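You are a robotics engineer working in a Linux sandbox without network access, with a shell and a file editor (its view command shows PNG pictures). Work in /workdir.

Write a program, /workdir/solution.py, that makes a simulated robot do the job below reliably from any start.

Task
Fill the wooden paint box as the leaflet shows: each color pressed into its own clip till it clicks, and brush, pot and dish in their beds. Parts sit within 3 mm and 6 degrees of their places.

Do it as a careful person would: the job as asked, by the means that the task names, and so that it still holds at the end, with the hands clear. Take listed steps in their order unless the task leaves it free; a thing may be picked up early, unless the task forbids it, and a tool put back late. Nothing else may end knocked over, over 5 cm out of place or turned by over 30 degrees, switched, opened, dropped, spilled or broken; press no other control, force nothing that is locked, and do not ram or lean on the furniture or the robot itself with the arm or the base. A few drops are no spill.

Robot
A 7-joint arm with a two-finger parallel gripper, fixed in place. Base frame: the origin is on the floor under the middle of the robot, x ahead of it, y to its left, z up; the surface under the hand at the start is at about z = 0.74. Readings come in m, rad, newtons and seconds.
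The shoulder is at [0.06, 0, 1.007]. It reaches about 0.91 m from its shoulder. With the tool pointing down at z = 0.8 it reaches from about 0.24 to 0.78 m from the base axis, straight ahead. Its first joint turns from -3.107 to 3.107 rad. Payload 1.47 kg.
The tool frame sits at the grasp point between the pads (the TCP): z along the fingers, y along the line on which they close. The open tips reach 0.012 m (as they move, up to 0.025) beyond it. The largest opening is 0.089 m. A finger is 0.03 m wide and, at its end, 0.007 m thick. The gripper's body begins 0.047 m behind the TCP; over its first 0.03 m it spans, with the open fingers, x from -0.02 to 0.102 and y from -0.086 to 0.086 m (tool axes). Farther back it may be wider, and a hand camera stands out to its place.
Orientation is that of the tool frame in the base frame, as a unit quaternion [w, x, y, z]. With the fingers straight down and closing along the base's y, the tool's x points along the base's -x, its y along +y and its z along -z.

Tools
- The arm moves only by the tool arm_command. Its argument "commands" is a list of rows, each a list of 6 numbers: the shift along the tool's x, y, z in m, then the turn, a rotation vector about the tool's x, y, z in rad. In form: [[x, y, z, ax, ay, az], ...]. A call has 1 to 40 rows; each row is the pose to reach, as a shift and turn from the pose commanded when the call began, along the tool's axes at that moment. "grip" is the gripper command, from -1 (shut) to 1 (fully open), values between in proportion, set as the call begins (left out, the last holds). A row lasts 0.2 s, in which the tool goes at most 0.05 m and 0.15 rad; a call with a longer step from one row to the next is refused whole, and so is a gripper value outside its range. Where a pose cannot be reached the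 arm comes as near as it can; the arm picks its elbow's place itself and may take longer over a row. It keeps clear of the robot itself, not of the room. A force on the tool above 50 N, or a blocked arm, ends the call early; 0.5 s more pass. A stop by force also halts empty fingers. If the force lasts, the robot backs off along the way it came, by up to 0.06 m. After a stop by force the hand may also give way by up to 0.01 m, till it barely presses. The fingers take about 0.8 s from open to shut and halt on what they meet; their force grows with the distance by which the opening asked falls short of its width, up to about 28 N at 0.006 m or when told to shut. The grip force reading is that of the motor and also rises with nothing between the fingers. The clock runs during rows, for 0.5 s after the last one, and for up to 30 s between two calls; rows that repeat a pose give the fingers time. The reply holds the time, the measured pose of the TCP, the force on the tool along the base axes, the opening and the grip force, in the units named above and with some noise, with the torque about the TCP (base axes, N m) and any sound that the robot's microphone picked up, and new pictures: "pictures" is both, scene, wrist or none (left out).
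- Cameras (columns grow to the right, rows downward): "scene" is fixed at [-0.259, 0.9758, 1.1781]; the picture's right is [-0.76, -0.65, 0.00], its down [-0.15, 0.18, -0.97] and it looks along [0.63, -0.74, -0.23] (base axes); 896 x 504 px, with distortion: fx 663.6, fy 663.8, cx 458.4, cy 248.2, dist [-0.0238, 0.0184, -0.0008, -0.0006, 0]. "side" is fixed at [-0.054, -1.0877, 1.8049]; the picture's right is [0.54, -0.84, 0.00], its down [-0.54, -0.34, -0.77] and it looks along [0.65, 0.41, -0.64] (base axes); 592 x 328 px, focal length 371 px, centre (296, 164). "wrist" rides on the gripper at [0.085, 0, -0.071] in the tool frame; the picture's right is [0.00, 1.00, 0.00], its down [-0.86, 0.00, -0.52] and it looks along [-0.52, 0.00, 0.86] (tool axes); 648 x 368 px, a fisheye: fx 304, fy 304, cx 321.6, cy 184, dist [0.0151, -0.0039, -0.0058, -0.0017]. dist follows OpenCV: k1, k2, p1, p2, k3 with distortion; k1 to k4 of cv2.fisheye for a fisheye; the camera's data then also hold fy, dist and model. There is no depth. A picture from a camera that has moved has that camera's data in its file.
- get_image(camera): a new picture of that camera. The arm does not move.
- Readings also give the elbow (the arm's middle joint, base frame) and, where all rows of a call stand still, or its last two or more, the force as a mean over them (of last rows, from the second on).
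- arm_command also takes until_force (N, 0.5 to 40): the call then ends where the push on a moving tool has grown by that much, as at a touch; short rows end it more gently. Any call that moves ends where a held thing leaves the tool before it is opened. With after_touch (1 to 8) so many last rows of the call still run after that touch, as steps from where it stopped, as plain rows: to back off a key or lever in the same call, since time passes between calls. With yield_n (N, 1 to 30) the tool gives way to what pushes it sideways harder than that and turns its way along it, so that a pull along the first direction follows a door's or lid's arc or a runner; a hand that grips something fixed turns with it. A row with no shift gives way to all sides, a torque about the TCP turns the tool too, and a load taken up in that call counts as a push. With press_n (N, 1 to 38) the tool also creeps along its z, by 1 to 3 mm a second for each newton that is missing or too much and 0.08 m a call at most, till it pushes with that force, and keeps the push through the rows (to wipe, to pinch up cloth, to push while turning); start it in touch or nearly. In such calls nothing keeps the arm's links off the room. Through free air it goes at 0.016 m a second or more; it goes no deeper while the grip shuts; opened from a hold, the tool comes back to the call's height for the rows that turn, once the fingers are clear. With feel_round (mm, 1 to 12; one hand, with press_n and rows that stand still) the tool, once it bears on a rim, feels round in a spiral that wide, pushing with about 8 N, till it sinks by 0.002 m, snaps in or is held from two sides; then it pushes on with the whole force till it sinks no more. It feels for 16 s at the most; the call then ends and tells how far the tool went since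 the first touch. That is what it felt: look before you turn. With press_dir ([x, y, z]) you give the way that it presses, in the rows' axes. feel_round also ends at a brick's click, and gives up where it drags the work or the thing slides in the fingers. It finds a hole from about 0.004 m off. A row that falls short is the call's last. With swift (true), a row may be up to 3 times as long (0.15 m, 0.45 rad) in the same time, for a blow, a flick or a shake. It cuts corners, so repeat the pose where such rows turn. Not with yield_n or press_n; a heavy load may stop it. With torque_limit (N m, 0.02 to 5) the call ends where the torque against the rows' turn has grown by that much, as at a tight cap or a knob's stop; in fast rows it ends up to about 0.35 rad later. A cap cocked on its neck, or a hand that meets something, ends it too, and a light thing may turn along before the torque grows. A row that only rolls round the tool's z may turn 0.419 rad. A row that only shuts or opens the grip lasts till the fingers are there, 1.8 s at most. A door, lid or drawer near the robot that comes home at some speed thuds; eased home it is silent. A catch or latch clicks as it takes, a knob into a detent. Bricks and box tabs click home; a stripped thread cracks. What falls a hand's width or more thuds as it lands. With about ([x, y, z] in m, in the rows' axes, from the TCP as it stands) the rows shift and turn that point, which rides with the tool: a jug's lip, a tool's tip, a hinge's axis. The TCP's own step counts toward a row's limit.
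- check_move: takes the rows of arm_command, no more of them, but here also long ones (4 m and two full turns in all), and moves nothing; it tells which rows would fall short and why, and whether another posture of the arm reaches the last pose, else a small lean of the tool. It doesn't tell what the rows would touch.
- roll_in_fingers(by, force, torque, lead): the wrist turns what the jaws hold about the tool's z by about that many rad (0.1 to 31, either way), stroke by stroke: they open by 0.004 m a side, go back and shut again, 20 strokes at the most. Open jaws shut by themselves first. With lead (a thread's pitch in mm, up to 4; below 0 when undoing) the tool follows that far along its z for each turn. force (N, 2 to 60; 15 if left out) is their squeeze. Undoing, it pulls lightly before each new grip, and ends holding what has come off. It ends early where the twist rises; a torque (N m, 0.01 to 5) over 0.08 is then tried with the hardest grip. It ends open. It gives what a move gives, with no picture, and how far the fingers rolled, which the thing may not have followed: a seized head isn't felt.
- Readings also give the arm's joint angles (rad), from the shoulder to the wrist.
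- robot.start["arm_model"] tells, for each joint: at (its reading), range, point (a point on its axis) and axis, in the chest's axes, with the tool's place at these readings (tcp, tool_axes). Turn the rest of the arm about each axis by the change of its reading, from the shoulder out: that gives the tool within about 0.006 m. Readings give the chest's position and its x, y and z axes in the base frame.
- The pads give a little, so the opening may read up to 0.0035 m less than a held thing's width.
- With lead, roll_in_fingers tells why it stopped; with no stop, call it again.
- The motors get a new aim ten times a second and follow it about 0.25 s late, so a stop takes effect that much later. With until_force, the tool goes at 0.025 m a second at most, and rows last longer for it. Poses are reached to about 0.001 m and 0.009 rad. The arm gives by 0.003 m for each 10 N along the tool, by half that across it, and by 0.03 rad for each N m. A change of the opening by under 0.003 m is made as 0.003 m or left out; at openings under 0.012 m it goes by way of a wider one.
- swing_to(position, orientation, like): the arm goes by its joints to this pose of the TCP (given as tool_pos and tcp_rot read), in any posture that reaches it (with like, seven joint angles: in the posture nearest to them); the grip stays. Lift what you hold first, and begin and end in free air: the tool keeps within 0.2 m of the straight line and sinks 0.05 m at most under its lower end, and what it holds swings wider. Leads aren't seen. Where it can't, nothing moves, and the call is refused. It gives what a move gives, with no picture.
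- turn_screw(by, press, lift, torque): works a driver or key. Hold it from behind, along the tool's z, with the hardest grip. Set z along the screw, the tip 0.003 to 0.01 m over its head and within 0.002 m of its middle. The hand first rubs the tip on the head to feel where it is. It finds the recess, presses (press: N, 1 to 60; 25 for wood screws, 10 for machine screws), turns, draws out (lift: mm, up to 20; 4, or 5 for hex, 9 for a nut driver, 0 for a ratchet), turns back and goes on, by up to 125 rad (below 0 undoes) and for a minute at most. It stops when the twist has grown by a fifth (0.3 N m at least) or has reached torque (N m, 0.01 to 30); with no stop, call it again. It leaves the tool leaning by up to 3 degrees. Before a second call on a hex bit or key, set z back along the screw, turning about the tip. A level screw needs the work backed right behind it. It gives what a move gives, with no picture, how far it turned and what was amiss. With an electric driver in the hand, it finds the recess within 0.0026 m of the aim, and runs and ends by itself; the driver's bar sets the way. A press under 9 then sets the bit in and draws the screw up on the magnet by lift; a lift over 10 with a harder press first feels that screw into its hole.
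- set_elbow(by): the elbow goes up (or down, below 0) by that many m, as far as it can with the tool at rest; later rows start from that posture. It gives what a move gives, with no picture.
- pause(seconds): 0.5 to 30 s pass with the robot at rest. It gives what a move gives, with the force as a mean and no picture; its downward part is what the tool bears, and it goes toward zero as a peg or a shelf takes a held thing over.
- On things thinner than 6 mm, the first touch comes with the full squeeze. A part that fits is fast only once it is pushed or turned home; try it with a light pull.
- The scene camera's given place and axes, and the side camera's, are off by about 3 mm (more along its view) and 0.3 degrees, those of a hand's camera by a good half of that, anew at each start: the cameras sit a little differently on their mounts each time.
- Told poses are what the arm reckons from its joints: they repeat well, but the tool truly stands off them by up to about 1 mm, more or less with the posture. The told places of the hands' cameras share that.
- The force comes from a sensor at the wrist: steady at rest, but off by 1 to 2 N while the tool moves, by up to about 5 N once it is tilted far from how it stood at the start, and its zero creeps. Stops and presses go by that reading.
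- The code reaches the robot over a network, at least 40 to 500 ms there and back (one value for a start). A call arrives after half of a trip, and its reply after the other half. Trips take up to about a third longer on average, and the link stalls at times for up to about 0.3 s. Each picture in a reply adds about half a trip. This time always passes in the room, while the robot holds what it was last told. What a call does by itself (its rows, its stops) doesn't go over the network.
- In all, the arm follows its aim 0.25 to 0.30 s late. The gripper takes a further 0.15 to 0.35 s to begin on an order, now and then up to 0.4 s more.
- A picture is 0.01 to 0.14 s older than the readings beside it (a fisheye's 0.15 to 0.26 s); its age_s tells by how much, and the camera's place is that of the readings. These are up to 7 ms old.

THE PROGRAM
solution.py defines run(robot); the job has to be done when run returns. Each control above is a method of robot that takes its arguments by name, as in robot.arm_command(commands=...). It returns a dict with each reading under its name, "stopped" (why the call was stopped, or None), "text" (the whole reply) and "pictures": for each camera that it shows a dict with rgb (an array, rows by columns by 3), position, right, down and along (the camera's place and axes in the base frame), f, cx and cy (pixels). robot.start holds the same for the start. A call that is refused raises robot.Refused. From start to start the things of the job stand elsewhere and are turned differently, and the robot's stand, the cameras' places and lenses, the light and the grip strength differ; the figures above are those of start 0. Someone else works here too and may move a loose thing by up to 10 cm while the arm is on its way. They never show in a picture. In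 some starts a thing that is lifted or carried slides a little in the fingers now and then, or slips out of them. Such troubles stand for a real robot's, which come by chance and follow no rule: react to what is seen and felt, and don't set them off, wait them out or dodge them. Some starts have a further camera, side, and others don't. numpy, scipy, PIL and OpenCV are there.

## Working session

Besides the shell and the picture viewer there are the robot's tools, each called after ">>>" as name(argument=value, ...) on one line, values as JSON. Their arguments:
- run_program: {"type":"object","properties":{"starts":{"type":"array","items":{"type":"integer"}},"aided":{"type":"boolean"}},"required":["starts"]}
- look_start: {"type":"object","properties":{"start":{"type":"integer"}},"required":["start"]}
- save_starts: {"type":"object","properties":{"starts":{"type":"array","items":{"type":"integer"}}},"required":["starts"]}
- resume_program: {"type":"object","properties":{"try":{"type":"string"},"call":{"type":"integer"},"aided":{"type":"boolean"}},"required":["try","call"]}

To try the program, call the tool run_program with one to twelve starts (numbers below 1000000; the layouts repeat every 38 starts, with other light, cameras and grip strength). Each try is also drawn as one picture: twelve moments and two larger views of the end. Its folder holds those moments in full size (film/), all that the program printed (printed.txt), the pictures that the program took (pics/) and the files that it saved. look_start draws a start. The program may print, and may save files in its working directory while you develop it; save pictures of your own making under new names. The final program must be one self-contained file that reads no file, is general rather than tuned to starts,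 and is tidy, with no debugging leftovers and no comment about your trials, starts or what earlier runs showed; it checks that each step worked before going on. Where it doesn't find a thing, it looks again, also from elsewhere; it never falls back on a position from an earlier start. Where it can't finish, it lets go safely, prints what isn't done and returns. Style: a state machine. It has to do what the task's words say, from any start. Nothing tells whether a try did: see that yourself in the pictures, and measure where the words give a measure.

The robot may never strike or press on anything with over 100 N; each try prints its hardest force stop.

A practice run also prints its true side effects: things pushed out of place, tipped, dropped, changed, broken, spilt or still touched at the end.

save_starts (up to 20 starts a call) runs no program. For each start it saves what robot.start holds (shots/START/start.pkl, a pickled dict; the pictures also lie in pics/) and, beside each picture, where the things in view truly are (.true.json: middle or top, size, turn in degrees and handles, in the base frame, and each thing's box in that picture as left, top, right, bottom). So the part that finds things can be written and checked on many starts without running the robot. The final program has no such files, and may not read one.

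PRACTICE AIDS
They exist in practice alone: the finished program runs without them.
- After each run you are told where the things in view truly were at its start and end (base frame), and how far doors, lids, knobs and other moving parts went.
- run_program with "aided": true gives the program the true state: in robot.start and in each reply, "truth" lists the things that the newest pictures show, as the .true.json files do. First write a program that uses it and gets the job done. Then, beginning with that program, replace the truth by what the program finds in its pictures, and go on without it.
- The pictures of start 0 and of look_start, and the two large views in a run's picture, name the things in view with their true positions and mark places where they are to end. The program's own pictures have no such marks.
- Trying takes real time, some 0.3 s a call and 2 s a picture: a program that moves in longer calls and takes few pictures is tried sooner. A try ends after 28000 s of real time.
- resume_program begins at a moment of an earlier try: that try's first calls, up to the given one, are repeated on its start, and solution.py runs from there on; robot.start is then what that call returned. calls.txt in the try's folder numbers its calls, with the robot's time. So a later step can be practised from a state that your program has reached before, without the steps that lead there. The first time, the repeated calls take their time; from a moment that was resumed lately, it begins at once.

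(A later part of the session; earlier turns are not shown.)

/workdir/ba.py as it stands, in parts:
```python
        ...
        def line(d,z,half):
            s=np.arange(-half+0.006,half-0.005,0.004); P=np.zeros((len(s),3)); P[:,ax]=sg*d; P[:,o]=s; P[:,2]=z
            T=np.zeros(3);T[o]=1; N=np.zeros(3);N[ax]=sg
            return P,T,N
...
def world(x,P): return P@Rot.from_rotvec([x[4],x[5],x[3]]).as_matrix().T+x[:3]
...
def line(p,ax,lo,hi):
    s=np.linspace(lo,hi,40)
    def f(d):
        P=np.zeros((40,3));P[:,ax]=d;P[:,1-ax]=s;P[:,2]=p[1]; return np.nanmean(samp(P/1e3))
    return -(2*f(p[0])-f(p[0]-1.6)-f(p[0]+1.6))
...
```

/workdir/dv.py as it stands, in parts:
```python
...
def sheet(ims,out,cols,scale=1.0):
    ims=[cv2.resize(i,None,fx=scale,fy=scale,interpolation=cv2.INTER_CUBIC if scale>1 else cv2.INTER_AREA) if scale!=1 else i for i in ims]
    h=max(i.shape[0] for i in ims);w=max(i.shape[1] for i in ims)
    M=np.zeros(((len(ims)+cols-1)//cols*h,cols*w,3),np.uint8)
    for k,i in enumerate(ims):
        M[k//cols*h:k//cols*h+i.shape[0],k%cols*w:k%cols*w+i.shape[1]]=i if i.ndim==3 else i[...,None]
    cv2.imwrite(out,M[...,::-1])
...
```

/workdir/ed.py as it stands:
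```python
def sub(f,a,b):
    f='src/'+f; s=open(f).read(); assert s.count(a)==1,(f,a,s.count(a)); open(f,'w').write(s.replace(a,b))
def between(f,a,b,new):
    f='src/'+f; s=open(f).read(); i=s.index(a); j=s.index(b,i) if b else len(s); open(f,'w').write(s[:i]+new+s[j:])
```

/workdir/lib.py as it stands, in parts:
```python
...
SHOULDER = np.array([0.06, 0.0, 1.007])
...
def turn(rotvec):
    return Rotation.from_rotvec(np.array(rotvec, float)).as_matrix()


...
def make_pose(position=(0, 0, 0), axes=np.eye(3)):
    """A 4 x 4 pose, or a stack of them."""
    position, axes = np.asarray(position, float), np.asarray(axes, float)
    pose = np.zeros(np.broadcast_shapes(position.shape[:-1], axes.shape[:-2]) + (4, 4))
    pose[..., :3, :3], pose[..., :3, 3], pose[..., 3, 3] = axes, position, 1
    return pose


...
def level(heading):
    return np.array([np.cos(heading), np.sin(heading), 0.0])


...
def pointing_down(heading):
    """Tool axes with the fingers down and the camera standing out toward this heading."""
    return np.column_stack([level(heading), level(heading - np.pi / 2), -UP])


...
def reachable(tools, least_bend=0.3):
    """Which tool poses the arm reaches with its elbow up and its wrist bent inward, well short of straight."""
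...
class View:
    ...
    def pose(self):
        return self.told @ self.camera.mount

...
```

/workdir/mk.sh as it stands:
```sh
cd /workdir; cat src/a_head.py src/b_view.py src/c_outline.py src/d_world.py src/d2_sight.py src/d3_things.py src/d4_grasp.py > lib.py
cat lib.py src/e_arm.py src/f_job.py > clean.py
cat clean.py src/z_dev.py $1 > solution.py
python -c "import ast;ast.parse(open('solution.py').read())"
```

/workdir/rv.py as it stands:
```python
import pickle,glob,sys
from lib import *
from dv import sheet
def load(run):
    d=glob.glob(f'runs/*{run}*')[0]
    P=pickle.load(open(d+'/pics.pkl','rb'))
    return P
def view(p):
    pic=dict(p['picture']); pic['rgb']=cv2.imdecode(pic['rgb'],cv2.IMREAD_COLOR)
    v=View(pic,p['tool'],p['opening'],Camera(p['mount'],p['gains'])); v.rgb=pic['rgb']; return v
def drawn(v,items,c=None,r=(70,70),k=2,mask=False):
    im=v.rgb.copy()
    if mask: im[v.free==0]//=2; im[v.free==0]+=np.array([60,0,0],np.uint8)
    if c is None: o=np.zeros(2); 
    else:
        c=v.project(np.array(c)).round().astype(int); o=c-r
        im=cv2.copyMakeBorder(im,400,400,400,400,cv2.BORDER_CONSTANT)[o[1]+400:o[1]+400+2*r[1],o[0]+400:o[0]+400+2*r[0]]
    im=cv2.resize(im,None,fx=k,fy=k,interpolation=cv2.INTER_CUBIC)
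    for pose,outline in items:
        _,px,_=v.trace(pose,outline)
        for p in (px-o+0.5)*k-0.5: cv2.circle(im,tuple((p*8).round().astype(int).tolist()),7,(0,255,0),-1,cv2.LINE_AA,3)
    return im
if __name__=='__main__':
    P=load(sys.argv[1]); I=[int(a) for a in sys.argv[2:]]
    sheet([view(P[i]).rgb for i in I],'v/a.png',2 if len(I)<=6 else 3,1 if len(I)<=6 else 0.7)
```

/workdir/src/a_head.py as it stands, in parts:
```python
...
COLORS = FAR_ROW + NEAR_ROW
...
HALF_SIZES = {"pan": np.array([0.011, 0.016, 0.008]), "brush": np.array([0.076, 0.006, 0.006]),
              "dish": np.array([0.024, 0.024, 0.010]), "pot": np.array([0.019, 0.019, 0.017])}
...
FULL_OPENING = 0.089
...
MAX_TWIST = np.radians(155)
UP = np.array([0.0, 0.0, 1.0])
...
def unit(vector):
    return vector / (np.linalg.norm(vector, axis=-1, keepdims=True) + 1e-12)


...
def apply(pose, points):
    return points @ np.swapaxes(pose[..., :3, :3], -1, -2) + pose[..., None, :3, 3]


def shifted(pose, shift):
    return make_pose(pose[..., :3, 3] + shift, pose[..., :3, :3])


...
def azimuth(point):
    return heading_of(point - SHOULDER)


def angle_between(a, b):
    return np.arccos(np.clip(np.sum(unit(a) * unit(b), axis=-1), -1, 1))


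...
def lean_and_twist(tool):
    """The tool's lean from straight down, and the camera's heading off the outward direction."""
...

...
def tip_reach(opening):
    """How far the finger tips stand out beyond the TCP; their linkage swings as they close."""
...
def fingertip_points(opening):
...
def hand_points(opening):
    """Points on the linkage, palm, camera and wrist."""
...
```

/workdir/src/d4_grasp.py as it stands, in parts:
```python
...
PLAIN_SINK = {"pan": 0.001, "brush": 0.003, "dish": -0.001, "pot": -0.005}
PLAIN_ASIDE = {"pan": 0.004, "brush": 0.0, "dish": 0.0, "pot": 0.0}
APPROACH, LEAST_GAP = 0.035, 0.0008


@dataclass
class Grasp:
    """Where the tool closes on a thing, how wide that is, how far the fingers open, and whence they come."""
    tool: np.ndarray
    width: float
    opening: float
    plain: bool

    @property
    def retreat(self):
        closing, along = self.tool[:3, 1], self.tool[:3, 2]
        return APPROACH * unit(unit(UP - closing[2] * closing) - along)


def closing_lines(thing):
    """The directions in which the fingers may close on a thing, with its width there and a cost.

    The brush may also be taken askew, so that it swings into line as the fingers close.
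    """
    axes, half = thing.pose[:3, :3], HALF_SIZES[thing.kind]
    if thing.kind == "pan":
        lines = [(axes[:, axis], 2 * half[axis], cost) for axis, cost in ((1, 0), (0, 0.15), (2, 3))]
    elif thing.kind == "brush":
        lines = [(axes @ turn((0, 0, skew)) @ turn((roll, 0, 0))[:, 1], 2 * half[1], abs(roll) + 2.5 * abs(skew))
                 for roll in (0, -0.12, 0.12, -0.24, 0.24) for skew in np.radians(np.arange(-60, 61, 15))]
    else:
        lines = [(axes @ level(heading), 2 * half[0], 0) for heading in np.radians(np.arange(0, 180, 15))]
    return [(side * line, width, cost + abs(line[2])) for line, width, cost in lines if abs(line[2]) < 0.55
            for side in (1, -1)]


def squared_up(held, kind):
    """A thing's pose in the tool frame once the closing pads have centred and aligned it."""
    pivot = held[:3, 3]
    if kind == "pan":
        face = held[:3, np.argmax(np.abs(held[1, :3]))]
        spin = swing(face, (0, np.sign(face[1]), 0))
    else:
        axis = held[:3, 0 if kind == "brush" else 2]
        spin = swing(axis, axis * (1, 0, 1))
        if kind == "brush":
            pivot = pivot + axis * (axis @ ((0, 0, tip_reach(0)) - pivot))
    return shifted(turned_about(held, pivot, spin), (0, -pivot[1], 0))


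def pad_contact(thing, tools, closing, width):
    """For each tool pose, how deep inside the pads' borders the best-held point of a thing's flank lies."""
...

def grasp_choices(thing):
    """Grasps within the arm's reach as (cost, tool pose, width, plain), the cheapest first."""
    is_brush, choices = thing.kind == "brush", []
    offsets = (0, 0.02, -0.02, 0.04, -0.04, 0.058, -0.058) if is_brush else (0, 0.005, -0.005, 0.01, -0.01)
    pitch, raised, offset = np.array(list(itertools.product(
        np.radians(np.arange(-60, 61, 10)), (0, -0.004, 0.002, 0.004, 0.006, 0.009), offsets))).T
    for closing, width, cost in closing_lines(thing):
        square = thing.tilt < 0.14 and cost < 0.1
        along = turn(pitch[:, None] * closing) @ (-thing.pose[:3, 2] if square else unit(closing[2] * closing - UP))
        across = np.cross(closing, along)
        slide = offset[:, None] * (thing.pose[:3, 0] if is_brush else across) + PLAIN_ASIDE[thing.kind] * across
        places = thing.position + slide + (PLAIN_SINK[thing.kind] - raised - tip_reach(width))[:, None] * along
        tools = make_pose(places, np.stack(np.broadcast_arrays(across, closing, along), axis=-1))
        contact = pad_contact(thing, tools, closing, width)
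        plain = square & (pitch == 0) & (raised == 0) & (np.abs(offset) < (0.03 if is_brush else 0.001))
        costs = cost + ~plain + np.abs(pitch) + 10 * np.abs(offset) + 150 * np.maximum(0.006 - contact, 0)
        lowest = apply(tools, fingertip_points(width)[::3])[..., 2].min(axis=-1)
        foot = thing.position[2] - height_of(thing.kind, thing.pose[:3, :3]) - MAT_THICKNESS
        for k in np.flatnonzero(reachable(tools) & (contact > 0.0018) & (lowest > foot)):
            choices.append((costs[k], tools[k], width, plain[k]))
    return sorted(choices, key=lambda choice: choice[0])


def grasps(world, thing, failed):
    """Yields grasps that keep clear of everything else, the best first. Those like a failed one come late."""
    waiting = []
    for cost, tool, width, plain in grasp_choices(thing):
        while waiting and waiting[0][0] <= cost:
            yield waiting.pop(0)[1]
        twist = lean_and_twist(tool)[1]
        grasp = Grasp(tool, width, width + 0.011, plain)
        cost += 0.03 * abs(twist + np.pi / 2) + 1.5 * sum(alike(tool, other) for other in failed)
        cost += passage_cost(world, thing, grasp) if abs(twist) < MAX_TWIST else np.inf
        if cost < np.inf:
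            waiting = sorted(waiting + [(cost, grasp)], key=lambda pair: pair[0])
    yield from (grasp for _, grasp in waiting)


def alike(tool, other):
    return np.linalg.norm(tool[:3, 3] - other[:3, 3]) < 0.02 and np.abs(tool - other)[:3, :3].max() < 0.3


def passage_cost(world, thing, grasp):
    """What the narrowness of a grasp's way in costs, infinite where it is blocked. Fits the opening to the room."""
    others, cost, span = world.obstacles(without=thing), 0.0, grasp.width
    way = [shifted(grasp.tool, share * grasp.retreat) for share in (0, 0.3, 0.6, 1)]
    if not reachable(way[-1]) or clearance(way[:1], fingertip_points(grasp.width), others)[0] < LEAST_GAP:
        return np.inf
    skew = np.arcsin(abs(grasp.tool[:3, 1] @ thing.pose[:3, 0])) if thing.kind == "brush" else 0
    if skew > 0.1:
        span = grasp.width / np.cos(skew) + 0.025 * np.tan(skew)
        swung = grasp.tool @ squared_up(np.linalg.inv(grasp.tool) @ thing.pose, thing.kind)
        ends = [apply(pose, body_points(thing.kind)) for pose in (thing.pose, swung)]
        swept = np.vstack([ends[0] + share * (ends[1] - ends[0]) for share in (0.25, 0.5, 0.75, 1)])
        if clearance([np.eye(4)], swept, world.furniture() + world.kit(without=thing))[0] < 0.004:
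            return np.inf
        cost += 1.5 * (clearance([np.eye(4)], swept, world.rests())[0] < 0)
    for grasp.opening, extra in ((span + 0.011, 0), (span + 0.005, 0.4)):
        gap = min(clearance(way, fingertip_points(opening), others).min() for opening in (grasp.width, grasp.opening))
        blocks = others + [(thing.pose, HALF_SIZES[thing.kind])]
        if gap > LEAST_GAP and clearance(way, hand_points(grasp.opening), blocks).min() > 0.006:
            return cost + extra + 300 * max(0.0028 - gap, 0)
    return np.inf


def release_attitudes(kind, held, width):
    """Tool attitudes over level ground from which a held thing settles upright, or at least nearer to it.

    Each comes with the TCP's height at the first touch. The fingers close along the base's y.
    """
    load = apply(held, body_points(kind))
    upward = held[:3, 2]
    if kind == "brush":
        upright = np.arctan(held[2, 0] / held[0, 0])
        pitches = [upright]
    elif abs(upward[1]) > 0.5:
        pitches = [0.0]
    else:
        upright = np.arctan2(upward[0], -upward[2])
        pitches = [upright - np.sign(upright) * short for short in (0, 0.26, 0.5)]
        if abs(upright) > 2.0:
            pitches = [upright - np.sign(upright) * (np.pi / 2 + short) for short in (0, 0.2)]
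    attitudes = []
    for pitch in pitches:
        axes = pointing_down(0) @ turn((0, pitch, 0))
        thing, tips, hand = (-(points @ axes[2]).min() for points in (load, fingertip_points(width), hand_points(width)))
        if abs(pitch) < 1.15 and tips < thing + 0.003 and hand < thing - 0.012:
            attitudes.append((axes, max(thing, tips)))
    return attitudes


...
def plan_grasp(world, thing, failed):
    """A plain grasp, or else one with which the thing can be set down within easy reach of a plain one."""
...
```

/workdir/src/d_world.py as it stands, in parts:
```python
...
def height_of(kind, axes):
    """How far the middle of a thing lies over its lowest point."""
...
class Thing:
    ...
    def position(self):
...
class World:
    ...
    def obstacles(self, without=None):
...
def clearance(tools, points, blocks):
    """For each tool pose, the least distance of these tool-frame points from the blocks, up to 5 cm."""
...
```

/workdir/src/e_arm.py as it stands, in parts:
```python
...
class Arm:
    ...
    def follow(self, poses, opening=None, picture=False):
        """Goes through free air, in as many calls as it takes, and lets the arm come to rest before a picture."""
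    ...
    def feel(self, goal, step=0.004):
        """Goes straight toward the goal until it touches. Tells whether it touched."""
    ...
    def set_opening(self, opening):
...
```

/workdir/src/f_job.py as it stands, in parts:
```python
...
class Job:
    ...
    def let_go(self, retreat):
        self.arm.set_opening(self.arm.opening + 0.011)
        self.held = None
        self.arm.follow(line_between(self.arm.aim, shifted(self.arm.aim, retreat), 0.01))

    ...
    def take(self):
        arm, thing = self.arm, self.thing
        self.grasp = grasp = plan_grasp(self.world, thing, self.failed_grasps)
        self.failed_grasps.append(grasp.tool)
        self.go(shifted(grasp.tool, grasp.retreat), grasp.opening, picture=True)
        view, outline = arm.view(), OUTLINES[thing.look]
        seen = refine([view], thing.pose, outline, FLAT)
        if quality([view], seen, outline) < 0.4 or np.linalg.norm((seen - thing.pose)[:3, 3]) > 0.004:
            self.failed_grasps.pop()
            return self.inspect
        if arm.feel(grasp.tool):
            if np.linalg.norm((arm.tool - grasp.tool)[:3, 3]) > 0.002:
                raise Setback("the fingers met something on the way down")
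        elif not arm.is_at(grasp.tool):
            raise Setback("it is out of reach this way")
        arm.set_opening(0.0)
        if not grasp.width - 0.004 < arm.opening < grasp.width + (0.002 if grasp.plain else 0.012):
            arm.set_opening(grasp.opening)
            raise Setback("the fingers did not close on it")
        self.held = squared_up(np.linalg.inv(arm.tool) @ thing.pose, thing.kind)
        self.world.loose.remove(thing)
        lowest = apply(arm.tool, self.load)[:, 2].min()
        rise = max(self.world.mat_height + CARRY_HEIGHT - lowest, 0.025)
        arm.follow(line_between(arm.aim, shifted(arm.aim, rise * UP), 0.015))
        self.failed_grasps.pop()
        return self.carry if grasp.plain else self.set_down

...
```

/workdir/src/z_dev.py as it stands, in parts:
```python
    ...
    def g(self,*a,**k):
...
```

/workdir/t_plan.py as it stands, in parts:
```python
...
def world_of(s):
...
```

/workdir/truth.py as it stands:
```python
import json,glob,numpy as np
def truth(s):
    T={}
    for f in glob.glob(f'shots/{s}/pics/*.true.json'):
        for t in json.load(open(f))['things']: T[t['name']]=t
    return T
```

```bash
cd /workdir && cat runs/015_start69/printed.txt && grep -n -A400 '== inspect black' runs/015_start69/log.txt | grep -v '  pic' | cut -c1-260 | head -70
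```

```text
carry, green: the arm did not get there (stopped in row 4: the held thing left the tool; the commanded pose is now the measured one)
green slipped out of the fingers
carry, black: the arm did not get there (stopped in row 12: the held thing left the tool; the commanded pose is now the measured one)
black slipped out of the fingers
insert, dish: the arm did not get there (out of reach)
insert, dish: the arm did not get there (out of reach)
insert, dish: the arm did not get there (out of reach)
insert, dish: the arm did not get there (out of reach)
inspect, dish: it is no longer where it was
insert, dish: the arm did not get there (out of reach)
insert, dish: the arm did not get there (out of reach)
insert, dish: the arm did not get there (out of reach)
insert, dish: the arm did not get there (out of reach)
Not done: black, dish, pot
t 2117.8 pics 322 calls 787
552:== inspect black t 910.4 call 386
555-   thing pan [0.418, -0.0194, 0.753] tilt 21 [-0.0381, 0.1862, -1.601] black
556-== take black t 923.0 call 389
557-      [0.4218, -0.0178, 0.8156]  F [-0.7, 0.4, -0.4] gap 0.0331  
559-      [0.4213, -0.0193, 0.7812]  F [-0.7, 0.4, -0.2] gap 0.0331  
560-      [0.4215, -0.0192, 0.7812]  F [-0.7, 0.4, -0.2] gap 0.022  
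561-      [0.4217, -0.0191, 0.8357]  F [-0.8, 0.4, -0.8] gap 0.022  
562-   grasp False 0.022 0.033 2.0 gap 0.022 [-0.0036, 0.0, 0.0281]
563-== set_down black t 933.1 call 393
564-      [0.4714, -0.1381, 0.826]  F [-0.8, 0.3, -0.7] gap 0.022  
565-      [0.4709, -0.1382, 0.7991]  F [-0.7, 0.2, -0.4] gap 0.022  
566-      [0.4713, -0.1379, 0.783]  F [-1.0, 0.1, 0.3] gap 0.022 stopped in row 12: the force on the tool changed by as much  
567-      [0.4713, -0.1379, 0.783]  F [-0.8, 0.1, -0.1] gap 0.0328  
568-      [0.4724, -0.1314, 0.8174]  F [-0.7, 0.4, -0.5] gap 0.0328  
569-      [0.4715, -0.1318, 0.8371]  F [-0.7, 0.3, -0.5] gap 0.0328  
570-      [0.526, 0.0473, 0.8424]  F [-0.7, 0.2, -0.4] gap 0.0887  
572:== inspect black t 948.5 call 400
575-   thing pan [0.4673, -0.1503, 0.7567] tilt 0 [0.072, 0.0416, -1.4008] black
576-== take black t 961.4 call 403
577-      [0.4716, -0.1515, 0.8153]  F [-0.7, 0.1, -0.4] gap 0.0432  
579-      [0.4717, -0.1515, 0.7807]  F [-0.5, 0.2, -0.4] gap 0.0432  
580-      [0.4714, -0.1514, 0.7804]  F [-0.6, 0.1, -0.3] gap 0.032  
581-      [0.4714, -0.1515, 0.8258]  F [-0.5, 0.2, -0.8] gap 0.032  
582-   grasp True 0.032 0.043 0.0 gap 0.032 [-0.0044, 0.0, 0.0236]
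583-== carry black t 971.1 call 407
584-      [0.506, 0.0108, 0.8257]  F [-0.7, 0.3, -0.4] gap 0.0 stopped in row 12: the held thing left the tool; the command 
585-!! Setback('the arm did not get there (stopped in row 12: the held thing left the tool; the commanded pose is now the measured one)') time_s: 973.9 / tool_pos: [0.506, 0.0108, 0.8257] / tcp_rot: [-0.002, 0.72, -0.694, 0.004] / contact_force: [-0.7, 0.3, -0
586-== recover black t 973.9 call 408
587-== go_home black t 973.9 call 408
589-== survey black t 983.7 call 413
603-== clarify black t 1023.2 call 426
612-   thing brush [0.5964, 0.4113, 0.7585] tilt 2 None None
613-   thing pot [0.7332, 0.1807, 0.7657] tilt 0 None None
614-   thing dish [0.7187, -0.2374, 0.7587] tilt 0 None None
615-   doubts [[0.5102, -0.0164, 0.7687], [0.4882, -0.0143, 0.7687]]
616-== survey black t 1072.1 call 438
630-== clarify black t 1118.8 call 452
637-   elbow [0.344, 0.0169, 1.0951] [0.338, 0.036, 1.107] [-0.1, 1.1, 0.7, 0.9, -0.7, 1.3, -1.3] [0.0, 1.1, 0.4, 0.9, -0.4, 1.3, -1.4] [-0.3, 0.5, 0.2] 1.7 None
646-   elbow [0.2071, 0.238, 1.1079] [0.1749, 0.2489, 1.1221] [0.9, 1.1, 0.6, 0.9, -0.6, 1.3, -1.4] [1.1, 1.0, 0.2, 0.9, -0.2, 1.2, -1.5] [-0.9, 0.4, -0.4] 1.8 None
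649-   thing brush [0.5949, 0.4109, 0.7547] tilt 0 None None
650-   thing pot [0.7333, 0.1809, 0.7657] tilt 0 None None
651-   thing dish [0.7187, -0.2371, 0.7587] tilt 0 None None
652-   doubts [[0.51, -0.0168, 0.7687], [0.488, -0.0147, 0.7687], [0.595, 0.4352, 0.7597], [0.439, 0.4353, 0.7597], [0.4612, 0.6493, 0.7597], [0.3172, 0.6494, 0.7597]]
653-== survey black t 1217.9 call 478
654-   elbow [0.3412, -0.038, 1.0979] [0.3309, -0.0611, 1.114] [-0.0, 1.1, -0.8, 0.9, 0.7, 1.3, 1.3] [-0.1, 1.0, -0.4, 0.9, 0.4, 1.2, 1.4] [-0.1, 0.1, 0.1] 1.8 None
668-== clarify black t 1267.0 call 492
681-   thing brush [0.5943, 0.4103, 0.7547] tilt 0 None None
682-   thing pot [0.7332, 0.181, 0.7657] tilt 0 None None
683-   thing dish [0.7188, -0.2373, 0.7587] tilt 0 None None
684-   doubts [[0.5204, 0.0633, 0.7687], [0.5101, -0.0166, 0.7687], [0.4881, -0.0145, 0.7687], [0.7124, -0.6012, 0.7597], [0.6444, -0.6012, 0.7597], [0.5964, -0.6011, 0.7597], [0.5644, -0.6011, 0.7597], [0.5124, -0.6011, 0.7597], [0.4644, -0.601, 0.7597], [0.4
685-== survey black t 1341.9 call 510
699-== clarify black t 1392.9 call 523
704-   thing brush [0.5943, 0.4125, 0.7547] tilt 0 None None
705-   doubts [[0.5083, -0.0145, 0.7687], [0.4863, -0.0124, 0.7687], [0.4865, -0.6091, 0.7597], [0.3865, -0.613, 0.7597], [0.4485, -0.627, 0.7597], [0.6345, -0.6151, 0.7597], [0.3305, -0.619, 0.7597], [0.5525, -0.6431, 0.7597], [0.4765, -0.6471, 0.7597], [0.41
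706-== inspect brush t 1417.3 call 529
709-   thing brush [0.5947, 0.4111, 0.7547] tilt 0 None None
710-== take brush t 1430.9 call 532
711-      [0.5948, 0.4115, 0.826]  F [-0.8, 0.6, -1.0] gap 0.0887  
712-   elbow [0.315, 0.0951, 1.128] [0.2819, 0.134, 1.1531] [0.2, 1.0, 0.8, 1.1, -0.7, 1.2, -1.3] [0.5, 0.9, 0.3, 1.2, -0.2, 1.1, -1.5] [-0.5, 0.3, -0.4] 1.8 None
713-      [0.5944, 0.411, 0.8126]  F [-0.9, 0.8, -0.6] gap 0.0236  
715-      [0.5947, 0.4106, 0.7773]  F [-0.9, 0.8, -0.6] gap 0.0232  
716-      [0.5947, 0.4106, 0.7773]  F [-0.9, 0.8, -0.6] gap 0.0121  
717-      [0.595, 0.411, 0.8223]  F [-0.8, 0.9, -0.9] gap 0.0121  
718-   grasp True 0.012 0.023 0.0 gap 0.0121 [0.0002, -0.0, 0.0226]
719-== carry brush t 1442.7 call 537
721-   inhand [0.56, -1.58, 0.0]
722-== lay_brush brush t 1446.8 call 538
723-      [0.5388, 0.0801, 0.8141] [0.1, 0.6, 24.8] F [-0.8, 0.9, -0.7] gap 0.0121  
724-      [0.5375, 0.0802, 0.8078] [-0.1, -0.9, 18.5] F [-1.0, 0.8, -0.7] gap 0.0121  
725-      [0.5387, 0.0803, 0.8037] [-0.1, 0.5, 14.4] F [-0.7, 0.9, -0.7] gap 0.0121  
```

View /workdir/runs/015_start69/film.png

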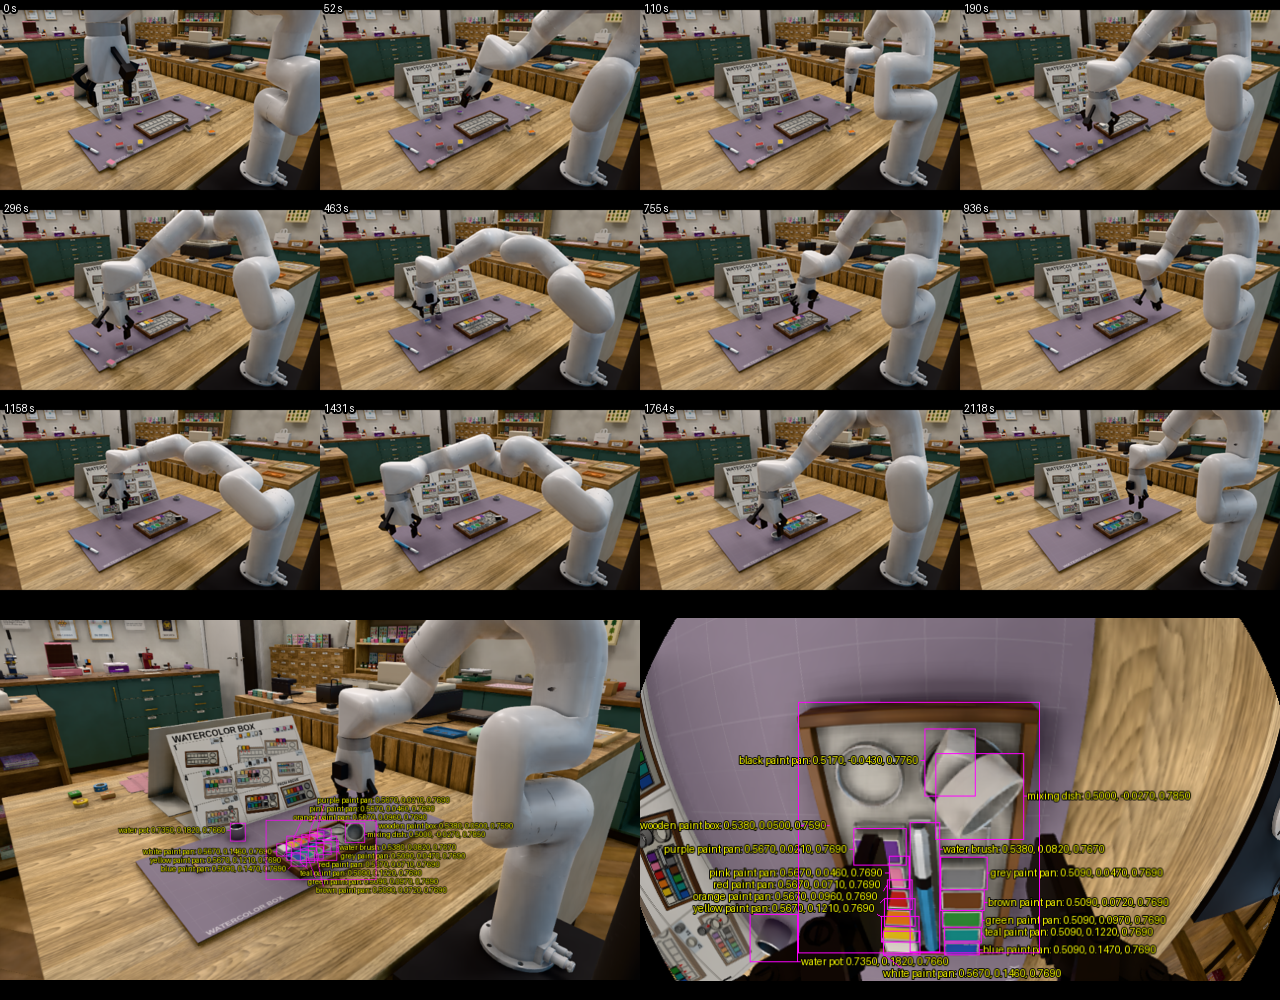

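```bash
cd /workdir && sed -n 586,615p runs/015_start69/log.txt | tr '\n' ' ' | cut -c1-900; cat dv.py | head -60; cat > t_69.py <<'E'
from rv import *
P=load('015_start69')
I=[i for i,p in enumerate(P) if p['state']=='clarify black']
print(I)
ims=[]
for i in I[:8]:
    v=view(P[i]); ims.append(drawn(v,[],(0.505,-0.015,0.77),(70,70),2))
sheet(ims,'v/a.png',4,1)
E
python t_69.py
```

```text
== recover black t 973.9 call 408 == go_home black t 973.9 call 408       pic 120 == survey black t 983.7 call 413       pic 121       pic 122       pic 123       pic 124       pic 125       pic 126       pic 127       pic 128       pic 129       pic 130       pic 131       pic 132       pic 133 == clarify black t 1023.2 call 426       pic 134       pic 135       pic 136       pic 137       pic 138       pic 139       pic 140       pic 141    thing brush [0.5964, 0.4113, 0.7585] tilt 2 None None    thing pot [0.7332, 0.1807, 0.7657] tilt 0 None None    thing dish [0.7187, -0.2374, 0.7587] tilt 0 None None    doubts [[0.5102, -0.0164, 0.7687], [0.4882, -0.0143, 0.7687]] 
import pickle,glob,numpy as np,cv2
def data(s):
    return pickle.load(open(glob.glob(f'runs/00[89]_start{s}/data.pkl')[0],'rb'))
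def sheet(ims,out,cols,scale=1.0):
    ims=[cv2.resize(i,None,fx=scale,fy=scale,interpolation=cv2.INTER_CUBIC if scale>1 else cv2.INTER_AREA) if scale!=1 else i for i in ims]
    h=max(i.shape[0] for i in ims);w=max(i.shape[1] for i in ims)
    M=np.zeros(((len(ims)+cols-1)//cols*h,cols*w,3),np.uint8)
    for k,i in enumerate(ims):
        M[k//cols*h:k//cols*h+i.shape[0],k%cols*w:k%cols*w+i.shape[1]]=i if i.ndim==3 else i[...,None]
    cv2.imwrite(out,M[...,::-1])
STARTS=[1,3,6,9,10,16,21,25,30,34,37]
def tname(k): return k+' paint pan' if k not in('pot','dish','brush') else {'pot':'water pot','dish':'mixing dish','brush':'water brush'}[k]
def crop(v,p,r=55):
    c=v.project(np.array(p)).round().astype(int)
    im=cv2.copyMakeBorder(v.rgb,r+200,r+200,r+200,r+200,cv2.BORDER_CONSTANT)
    return im[c[1]+200:c[1]+200+2*r,c[0]+200:c[0]+200+2*r]
def calibrated(s):
    import lib
    D=data(s); m,g,box,mat=pickle.load(open('v/cal.pkl','rb'))[s]
    cam=lib.Camera(m,g)
    return D,[lib.View(d['picture'],d['tool'],d['opening'],cam) for d in D],lib.World(box,mat)
[134, 135, 136, 137, 138, 139, 140, 141, 155, 156, 157, 158, 159, 160, 161, 162, 163, 164, 165, 166, 167, 168, 169, 170, 184, 185, 186, 187, 188, 189, 190, 191, 192, 193, 194, 195, 209, 210, 211, 212]
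```

View /workdir/v/a.png

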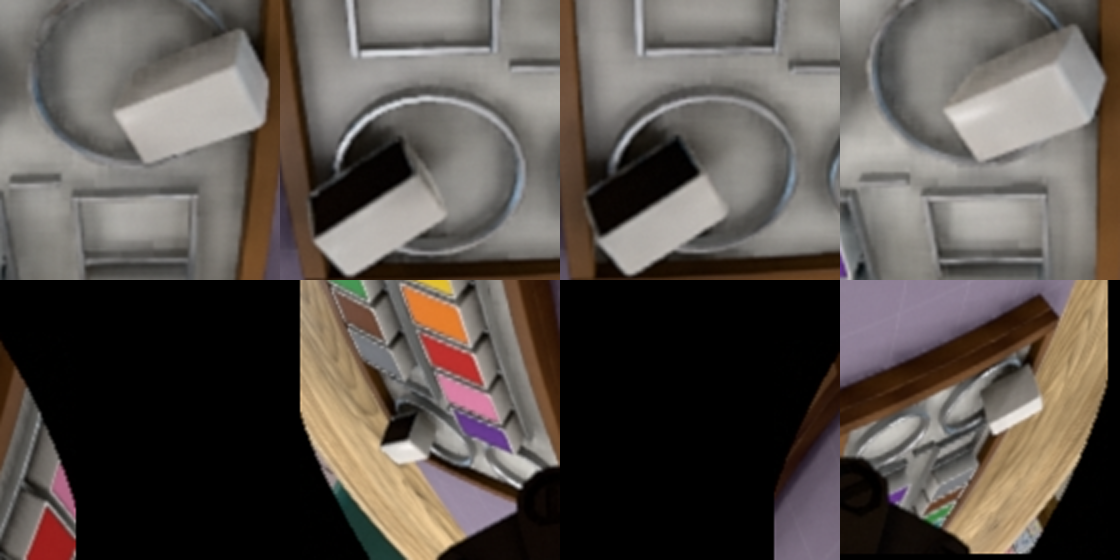

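```bash
cd /workdir && for d in runs/01[345]_*; do echo "## $d: $(cut -c1-90 $d/printed.txt | sed 's/the arm did not get there//' | tr '\n' '|')"; grep -h 'left the tool' $d/log.txt | grep -v '!!' | cut -c1-60; done
```

```text
## runs/013_start0: carry, red: it has slid in the fingers|insert, red: it does not go in|carry, blue:  (stopped in row 16: the held thing left the tool; t|blue slipped out of the fingers|carry, brush: it has slid in the fingers|The box is filled.|t 1419.0 pics 156 calls 526|
      [0.5084, 0.1404, 0.8245]  F [-0.1, 0.5, 0.0] gap 0.0 s
## runs/013_start30: insert, pink: it does not go in|insert, brown: it does not go in|insert, black: it does not go in|The box is filled.|t 1410.6 pics 139 calls 558|
## runs/013_start9: insert, red: it does not go in|insert, red: it does not go in|carry, red: it has slid in the fingers|insert, purple: it does not go in|insert, purple: it does not go in|carry, dish: it has slid in the fingers|The box is filled.|t 1761.9 pics 184 calls 665|
## runs/014_start1: inspect, red: it is no longer where it was|carry, red: it has slid in the fingers|carry, purple: it has slid in the fingers|The box is filled.|t 1300.6 pics 152 calls 496|
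## runs/014_start15: carry, green: it has slid in the fingers|inspect, brown:  (out of reach)|The box is filled.|t 1171.7 pics 132 calls 458|
## runs/014_start26: carry, yellow:  (stopped in row 10: the held thing left the tool;|yellow slipped out of the fingers|carry, pink: it has slid in the fingers|inspect, pink: it is no longer where it was|carry, brown: it has slid in the fingers|carry, brown: it has slid in the fingers|carry, black: it has slid in the fingers|The box is filled.|t 1612.6 pics 187 calls 589|
      [0.5534, 0.196, 0.8261]  F [0.1, -0.4, 0.3] gap 0.0 st
## runs/014_start34: The box is filled.|t 1158.9 pics 139 calls 477|
## runs/014_start37: carry, pink: it has slid in the fingers|inspect, teal:  (out of reach)|recover, teal:  (out of reach)|The box is filled.|t 1347.5 pics 145 calls 518|
## runs/014_start6: carry, red: it has slid in the fingers|carry, purple: it has slid in the fingers|The box is filled.|t 1386.5 pics 133 calls 538|
## runs/015_start40: The box is filled.|t 1145.2 pics 117 calls 444|
## runs/015_start55: take, pink: the fingers met something on the way down|take, pink: the fingers met something on the way down|The box is filled.|t 1468.2 pics 179 calls 549|
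## runs/015_start60: inspect, orange: it is no longer where it was|set_down, purple:  (stopped in row 7: the held thing left the too|purple slipped out of the fingers|The box is filled.|t 1373.7 pics 159 calls 490|
      [0.6665, -0.0395, 0.8567]  F [0.8, -0.1, -0.3] gap 0.0
## runs/015_start63: inspect, white: it is no longer where it was|carry, yellow:  (stopped in row 3: the held thing left the tool; |yellow slipped out of the fingers|insert, purple: it does not go in|carry, grey:  (stopped in row 4: the held thing left the tool; th|grey slipped out of the fingers|take, pot:  (stopped in row 5: the held thing left the tool; the |inspect, pot: it is no longer where it was|The box is filled.|t 1627.8 pics 235 calls 622|
      [0.436, 0.3144, 0.8239]  F [0.3, 0.0, -0.3] gap 0.0 st
      [0.4599, 0.1161, 0.8244]  F [0.6, 0.3, -0.1] gap 0.0 s
      [0.6668, 0.0337, 0.8419]  F [1.1, -0.5, 0.3] gap 0.026
## runs/015_start67: take, brush: the fingers did not close on it|take, brush: the fingers did not close on it|take, brush: the fingers did not close on it|take, brush: no room to take it|take, brush: no room to take it|take, brush: no room to take it|take, brush: no room to take it|take, brush: no room to take it|take, brush: no room to take it|take, brush: no room to take it|Not done: brush, dish, pot|t 2384.4 pics 326 calls 732|
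## runs/015_start69: carry, green:  (stopped in row 4: the held thing left the tool; t|green slipped out of the fingers|carry, black:  (stopped in row 12: the held thing left the tool; |black slipped out of the fingers|insert, dish:  (out of reach)|insert, dish:  (out of reach)|insert, dish:  (out of reach)|insert, dish:  (out of reach)|inspect, dish: it is no longer where it was|insert, dish:  (out of reach)|insert, dish:  (out of reach)|insert, dish:  (out of reach)|insert, dish:  (out of reach)|Not done: black, dish, pot|t 2117.8 pics 322 calls 787|
      [0.4979, -0.1634, 0.8248]  F [-0.6, -0.2, -0.4] gap 0.
      [0.506, 0.0108, 0.8257]  F [-0.7, 0.3, -0.4] gap 0.0 s
## runs/015_start71: carry, white:  (stopped in row 20: the held thing left the tool; |white slipped out of the fingers|carry, red:  (stopped in row 6: the held thing left the tool; the|red slipped out of the fingers|The box is filled.|t 1317.0 pics 173 calls 525|
      [0.5615, 0.2939, 0.8251]  F [0.4, 0.2, 0.0] gap 0.0 st
      [0.4717, 0.3908, 0.8241]  F [-0.4, 0.0, -0.4] gap 0.0 
## runs/015_start73: inspect, yellow: it is no longer where it was|carry, pink: it has slid in the fingers|carry, blue: it has slid in the fingers|The box is filled.|t 1343.2 pics 160 calls 535|
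## runs/015_start74: The box is filled.|t 1225.0 pics 137 calls 514|
```

```bash
cd /workdir && export OMP_NUM_THREADS=1 OPENBLAS_NUM_THREADS=1; cat > t_r.py <<'E'
from lib import *
for lean in range(0,65,5):
    o=[]
    for bend in (0.3,0.15,-9):
        ax=turn(np.radians(lean)*level(-np.pi/2))@pointing_down(np.pi/2)
        rs=np.arange(0.6,0.95,0.002)
        tips=np.array([SHOULDER*(1,1,0)+[r,0,0.753] for r in rs])
        T=make_pose(tips-0.0248*ax[:,2],ax)
        ok=reachable(T,bend); o.append(rs[ok].max().round(3) if ok.any() else None)
    print(lean,o)
E
python t_r.py; python t_plan.py 29 30 37 35 26 6 17 25 27 | cut -c1-250
```

```text
0 [np.float64(0.714), np.float64(0.714), np.float64(0.714)]
5 [np.float64(0.738), np.float64(0.738), np.float64(0.738)]
10 [np.float64(0.762), np.float64(0.762), np.float64(0.762)]
15 [np.float64(0.782), np.float64(0.782), np.float64(0.782)]
20 [np.float64(0.802), np.float64(0.802), np.float64(0.802)]
25 [np.float64(0.822), np.float64(0.822), np.float64(0.822)]
30 [np.float64(0.838), np.float64(0.838), np.float64(0.838)]
35 [np.float64(0.852), np.float64(0.852), np.float64(0.852)]
40 [np.float64(0.864), np.float64(0.864), np.float64(0.864)]
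45 [None, np.float64(0.874), np.float64(0.874)]
50 [None, None, np.float64(0.882)]
55 [None, None, np.float64(0.884)]
60 [None, None, np.float64(0.886)]
29 1 yellow(r0.78,t0)w32+11 lean20>20/t0 c7 | pink(r0.42,t0)w32+11 lean0>0/t0 c10 | brush(r0.83,t0)w12+66 lean40>40/t0 c3
30 1 brush(r0.82,t0)w12+18 lean40>40/t0 c3 | pot(r0.75,t0)w38+11 lean10>10/t0 c7
37 1 black(r0.75,t0)w32+11 lean10>10/t0 c7 | brush(r0.79,t0)w12+18 lean40>40/t0 c3
35 2 blue(r0.69,t0)w22+11 lean0>0/t0 c6 | brush(r0.78,t0)w12+18 lean30>30/t0 c3
26 1 brush(r0.75,t0)w12+18 lean20>20/t0 c3
6 2 purple(r0.67,t0)w32+11 lean0>0/t0 c10 | brush(r0.74,t0)w12+5 lean7>0/t7 c3
17 1 yellow(r0.74,t0)w22+11 lean10>10/t0 c7 | purple(r0.72,t0)w32+11 lean20>20/t0 c7 | brush(r0.83,t0)w12+11 lean30>30/t0 c3 | dish(r0.74,t0)w48+11 lean10>10/t0 c10
25 1 white(r0.43,t0)w32+11 lean0>0/t0 c9 | pink(r0.77,t0)w32+11 lean20>20/t0 c7 | blue(r0.82,t0)w32+11 lean40>40/t0 c6 | brush(r0.85,t0)w12+11 lean30>30/t0 c4
27 1 dish(r0.72,t0)w48+11 lean0>0/t0 c10
```

```bash
cd /workdir && export OMP_NUM_THREADS=1 OPENBLAS_NUM_THREADS=1; cp -r src src_015 && cat > e1.py <<'E'
from ed import *
f='d4_grasp.py'
sub(f,'APPROACH, LEAST_GAP = 0.035, 0.0008','''APPROACH, LEAST_GAP = 0.035, 0.0008
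# How far the fingers open beyond a thing's width, where there is room and where there is little.
WIDE_PLAY, NARROW_PLAY = 0.011, 0.005
# How deep in the pads a thing must lie. The round brush can also be pinched just short of its widest line.
FIRM_CONTACT, PINCH_CONTACT = 0.0018, -0.0048''')
sub(f,'''    opening: float
    plain: bool
''','''    plain: bool
    firm: bool
    opening: float = FULL_OPENING
''')
between(f,'def closing_lines','def squared_up','''def closing_lines(thing):
    """The directions in which the fingers may close on a thing, with its width there and a cost."""
    axes, half = thing.pose[:3, :3], HALF_SIZES[thing.kind]
    if thing.kind == "pan":
        lines = [(axes[:, axis], 2 * half[axis], cost) for axis, cost in ((1, 0), (0, 0.15), (2, 3))]
    elif thing.kind == "brush":
        lines = [(axes @ turn((roll, 0, 0))[:, 1], 2 * half[1], abs(roll)) for roll in np.radians(np.arange(-36, 37, 4))]
    else:
        lines = [(axes @ level(heading), 2 * half[0], 0) for heading in np.radians(np.arange(0, 180, 15))]
    return [(side * line, width, cost + abs(line[2])) for line, width, cost in lines if abs(line[2]) < 0.6
            for side in (1, -1)]


''')
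between(f,'def grasp_choices','def alike','''def grasp_choices(thing):
    """Grasps within the arm's reach whose fingers stay over the ground, each with its cost, the cheapest first."""
    is_brush, choices = thing.kind == "brush", []
    offsets = (0, 0.02, -0.02, 0.04, -0.04, 0.058, -0.058) if is_brush else (0, 0.005, -0.005, 0.01, -0.01)
    pitch, raised, offset = np.array(list(itertools.product(
        np.radians(np.arange(-60, 61, 10)), (0, -0.004, 0.002, 0.004, 0.006, 0.009), offsets))).T
    floor = thing.position[2] - height_of(thing.kind, thing.pose[:3, :3]) + 1.3 * LEAST_GAP
    for closing, width, cost in closing_lines(thing):
        square = thing.tilt < 0.14 and cost < 0.1
        along = turn(pitch[:, None] * closing) @ (-thing.pose[:3, 2] if square else unit(closing[2] * closing - UP))
        across = np.cross(closing, along)
        slide = offset[:, None] * (thing.pose[:3, 0] if is_brush else across) + PLAIN_ASIDE[thing.kind] * across
        places = thing.position + slide + (PLAIN_SINK[thing.kind] - raised - tip_reach(width))[:, None] * along
        tools = make_pose(places, np.stack(np.broadcast_arrays(across, closing, along), axis=-1))
        dip = np.maximum(floor - apply(tools, fingertip_points(width + NARROW_PLAY))[..., 2].min(axis=-1), 0)
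        tools = shifted(tools, dip[:, None] * along / along[:, 2:])
        contact = pad_contact(thing, tools, closing, width)
        plain = square & (pitch == 0) & (raised == 0) & (np.abs(offset) < (0.03 if is_brush else 0.001))
        costs = cost + ~plain + np.abs(pitch) + 10 * np.abs(offset) + 150 * np.maximum(0.006 - contact, 0)
        holds = (contact > (PINCH_CONTACT if is_brush else FIRM_CONTACT)) & ((dip == 0) | (raised == 0))
        for k in np.flatnonzero(reachable(tools) & holds):
            choices.append((costs[k], Grasp(tools[k], width, plain[k], contact[k] > FIRM_CONTACT)))
    return sorted(choices, key=lambda choice: choice[0])


def grasps(world, thing, failed):
    """Yields grasps that keep clear of everything else, the best first. Those like a failed one come late."""
    waiting = []
    for cost, grasp in grasp_choices(thing):
        while waiting and waiting[0][0] <= cost:
            yield waiting.pop(0)[1]
        twist = lean_and_twist(grasp.tool)[1]
        cost += 0.03 * abs(twist + np.pi / 2) + 1.5 * sum(alike(grasp.tool, other) for other in failed)
        cost += passage_cost(world, thing, grasp) if abs(twist) < MAX_TWIST else np.inf
        if cost < np.inf:
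            waiting = sorted(waiting + [(cost, grasp)], key=lambda pair: pair[0])
    yield from (grasp for _, grasp in waiting)


''')
between(f,'    others, cost, span =','def release_attitudes','''    others = world.obstacles(without=thing)
    way = [shifted(grasp.tool, share * grasp.retreat) for share in (0, 0.3, 0.6, 1)]
    if not reachable(way[-1]) or clearance(way[:1], fingertip_points(grasp.width), others)[0] < LEAST_GAP:
        return np.inf
    for play, cost in ((WIDE_PLAY, 0), (NARROW_PLAY, 0.4)):
        grasp.opening = grasp.width + play
        gap = min(clearance(way, fingertip_points(opening), others).min() for opening in (grasp.width, grasp.opening))
        blocks = others + [(thing.pose, HALF_SIZES[thing.kind])]
        if gap > LEAST_GAP and clearance(way, hand_points(grasp.opening), blocks).min() > 0.006:
            return cost + 300 * max(0.0028 - gap, 0)
    return np.inf


''')
f='f_job.py'
sub(f,'''        arm.set_opening(0.0)
        if not grasp.width - 0.004''','''        if not grasp.firm:
            arm.feel(shifted(grasp.tool, -0.004 * unit(grasp.retreat)), step=0.001)
            arm.follow([shifted(arm.aim, -0.001 * unit(grasp.retreat))])
        arm.set_opening(0.0)
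        if not grasp.width - 0.004''')
sub(f,'self.arm.set_opening(self.arm.opening + 0.011)','self.arm.set_opening(self.arm.opening + WIDE_PLAY)')
E
python e1.py && sh mk.sh && cat > t_br2.py <<'E'
from t_plan import *
for s in range(38):
    W,N=world_of(s)
    if W is None: continue
    for k in COLORS: W.loose.remove(N[k]); W.seated.append(k)
    th=N['brush']; r=np.linalg.norm((th.position-SHOULDER)[:2])
    off=np.degrees(np.arccos(abs(th.pose[:3,0]@level(azimuth(th.position)))))
    t0=time.time()
    try: g=plan_grasp(W,th,[])
    except Setback: print(s,'FAIL'); continue
    if not g.plain: print(s,f'r {r:.3f} off {off:.0f} lean {np.degrees(angle_between(g.tool[:3,2],-UP)):.0f} roll {np.degrees(np.arcsin(g.tool[2,1])):.0f} play {(g.opening-g.width)*1e3:.0f} c {pad_contact(th,g.tool[None],g.tool[:3,1],g.width)[0]*1e3:.1f} along {((g.tool[:3,3]+0.025*g.tool[:3,2]-th.position)@th.pose[:3,0])*1e3:.0f} t {time.time()-t0:.1f}')
E
python t_br2.py
```

```text
0 r 0.688 off 13 lean 0 roll 0 play 11 c 3.0 along 58 t 0.3
1 r 0.740 off 0 lean 10 roll 0 play 11 c 2.9 along -0 t 0.2
3 r 0.762 off 55 lean 20 roll 0 play 11 c 1.4 along 1 t 0.2
4 r 0.807 off 26 lean 30 roll 0 play 11 c 3.5 along -2 t 0.1
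5 r 0.776 off 44 lean 10 roll 0 play 11 c 2.9 along 58 t 0.4
6 r 0.740 off 75 lean 11 roll -4 play 11 c 1.3 along 0 t 0.2
9 r 0.655 off 27 lean 0 roll 0 play 11 c 3.0 along -40 t 0.2
10 r 0.773 off 43 lean 10 roll 0 play 11 c 2.9 along -40 t 0.2
11 r 0.744 off 30 lean 10 roll -0 play 11 c 2.9 along 0 t 0.2
12 r 0.818 off 21 lean 20 roll 0 play 11 c 1.4 along 41 t 0.2
13 r 0.732 off 56 lean 10 roll 0 play 11 c 2.9 along -0 t 0.2
14 r 0.740 off 29 lean 10 roll -0 play 11 c 2.9 along 0 t 0.2
16 r 0.741 off 12 lean 10 roll 0 play 11 c 2.9 along -0 t 0.2
17 r 0.834 off 41 lean 30 roll -0 play 11 c 1.5 along 43 t 0.2
18 r 0.751 off 11 lean 10 roll -0 play 11 c 2.9 along 0 t 0.2
19 r 0.761 off 24 lean 11 roll -4 play 11 c 1.3 along -0 t 0.2
20 r 0.737 off 47 lean 10 roll 0 play 11 c 2.9 along 0 t 0.2
21 r 0.729 off 55 lean 10 roll 0 play 11 c 4.2 along 0 t 0.1
22 r 0.818 off 38 lean 30 roll -0 play 11 c 1.5 along -23 t 0.3
25 r 0.846 off 8 lean 30 roll -0 play 11 c 1.5 along -23 t 0.2
26 r 0.752 off 78 lean 8 roll -8 play 11 c 1.0 along -0 t 0.2
29 r 0.829 off 88 lean 28 roll -28 play 5 c -3.0 along -20 t 0.7
30 r 0.820 off 66 lean 22 roll -20 play 11 c -3.0 along 21 t 0.4
34 r 0.824 off 35 lean 40 roll 0 play 11 c 3.5 along 4 t 0.2
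35 r 0.782 off 64 lean 16 roll -12 play 11 c -0.4 along -1 t 0.4
36 r 0.803 off 24 lean 30 roll 0 play 11 c 1.5 along 3 t 0.2
37 r 0.789 off 73 lean 23 roll -12 play 11 c -0.9 along 2 t 0.3
```

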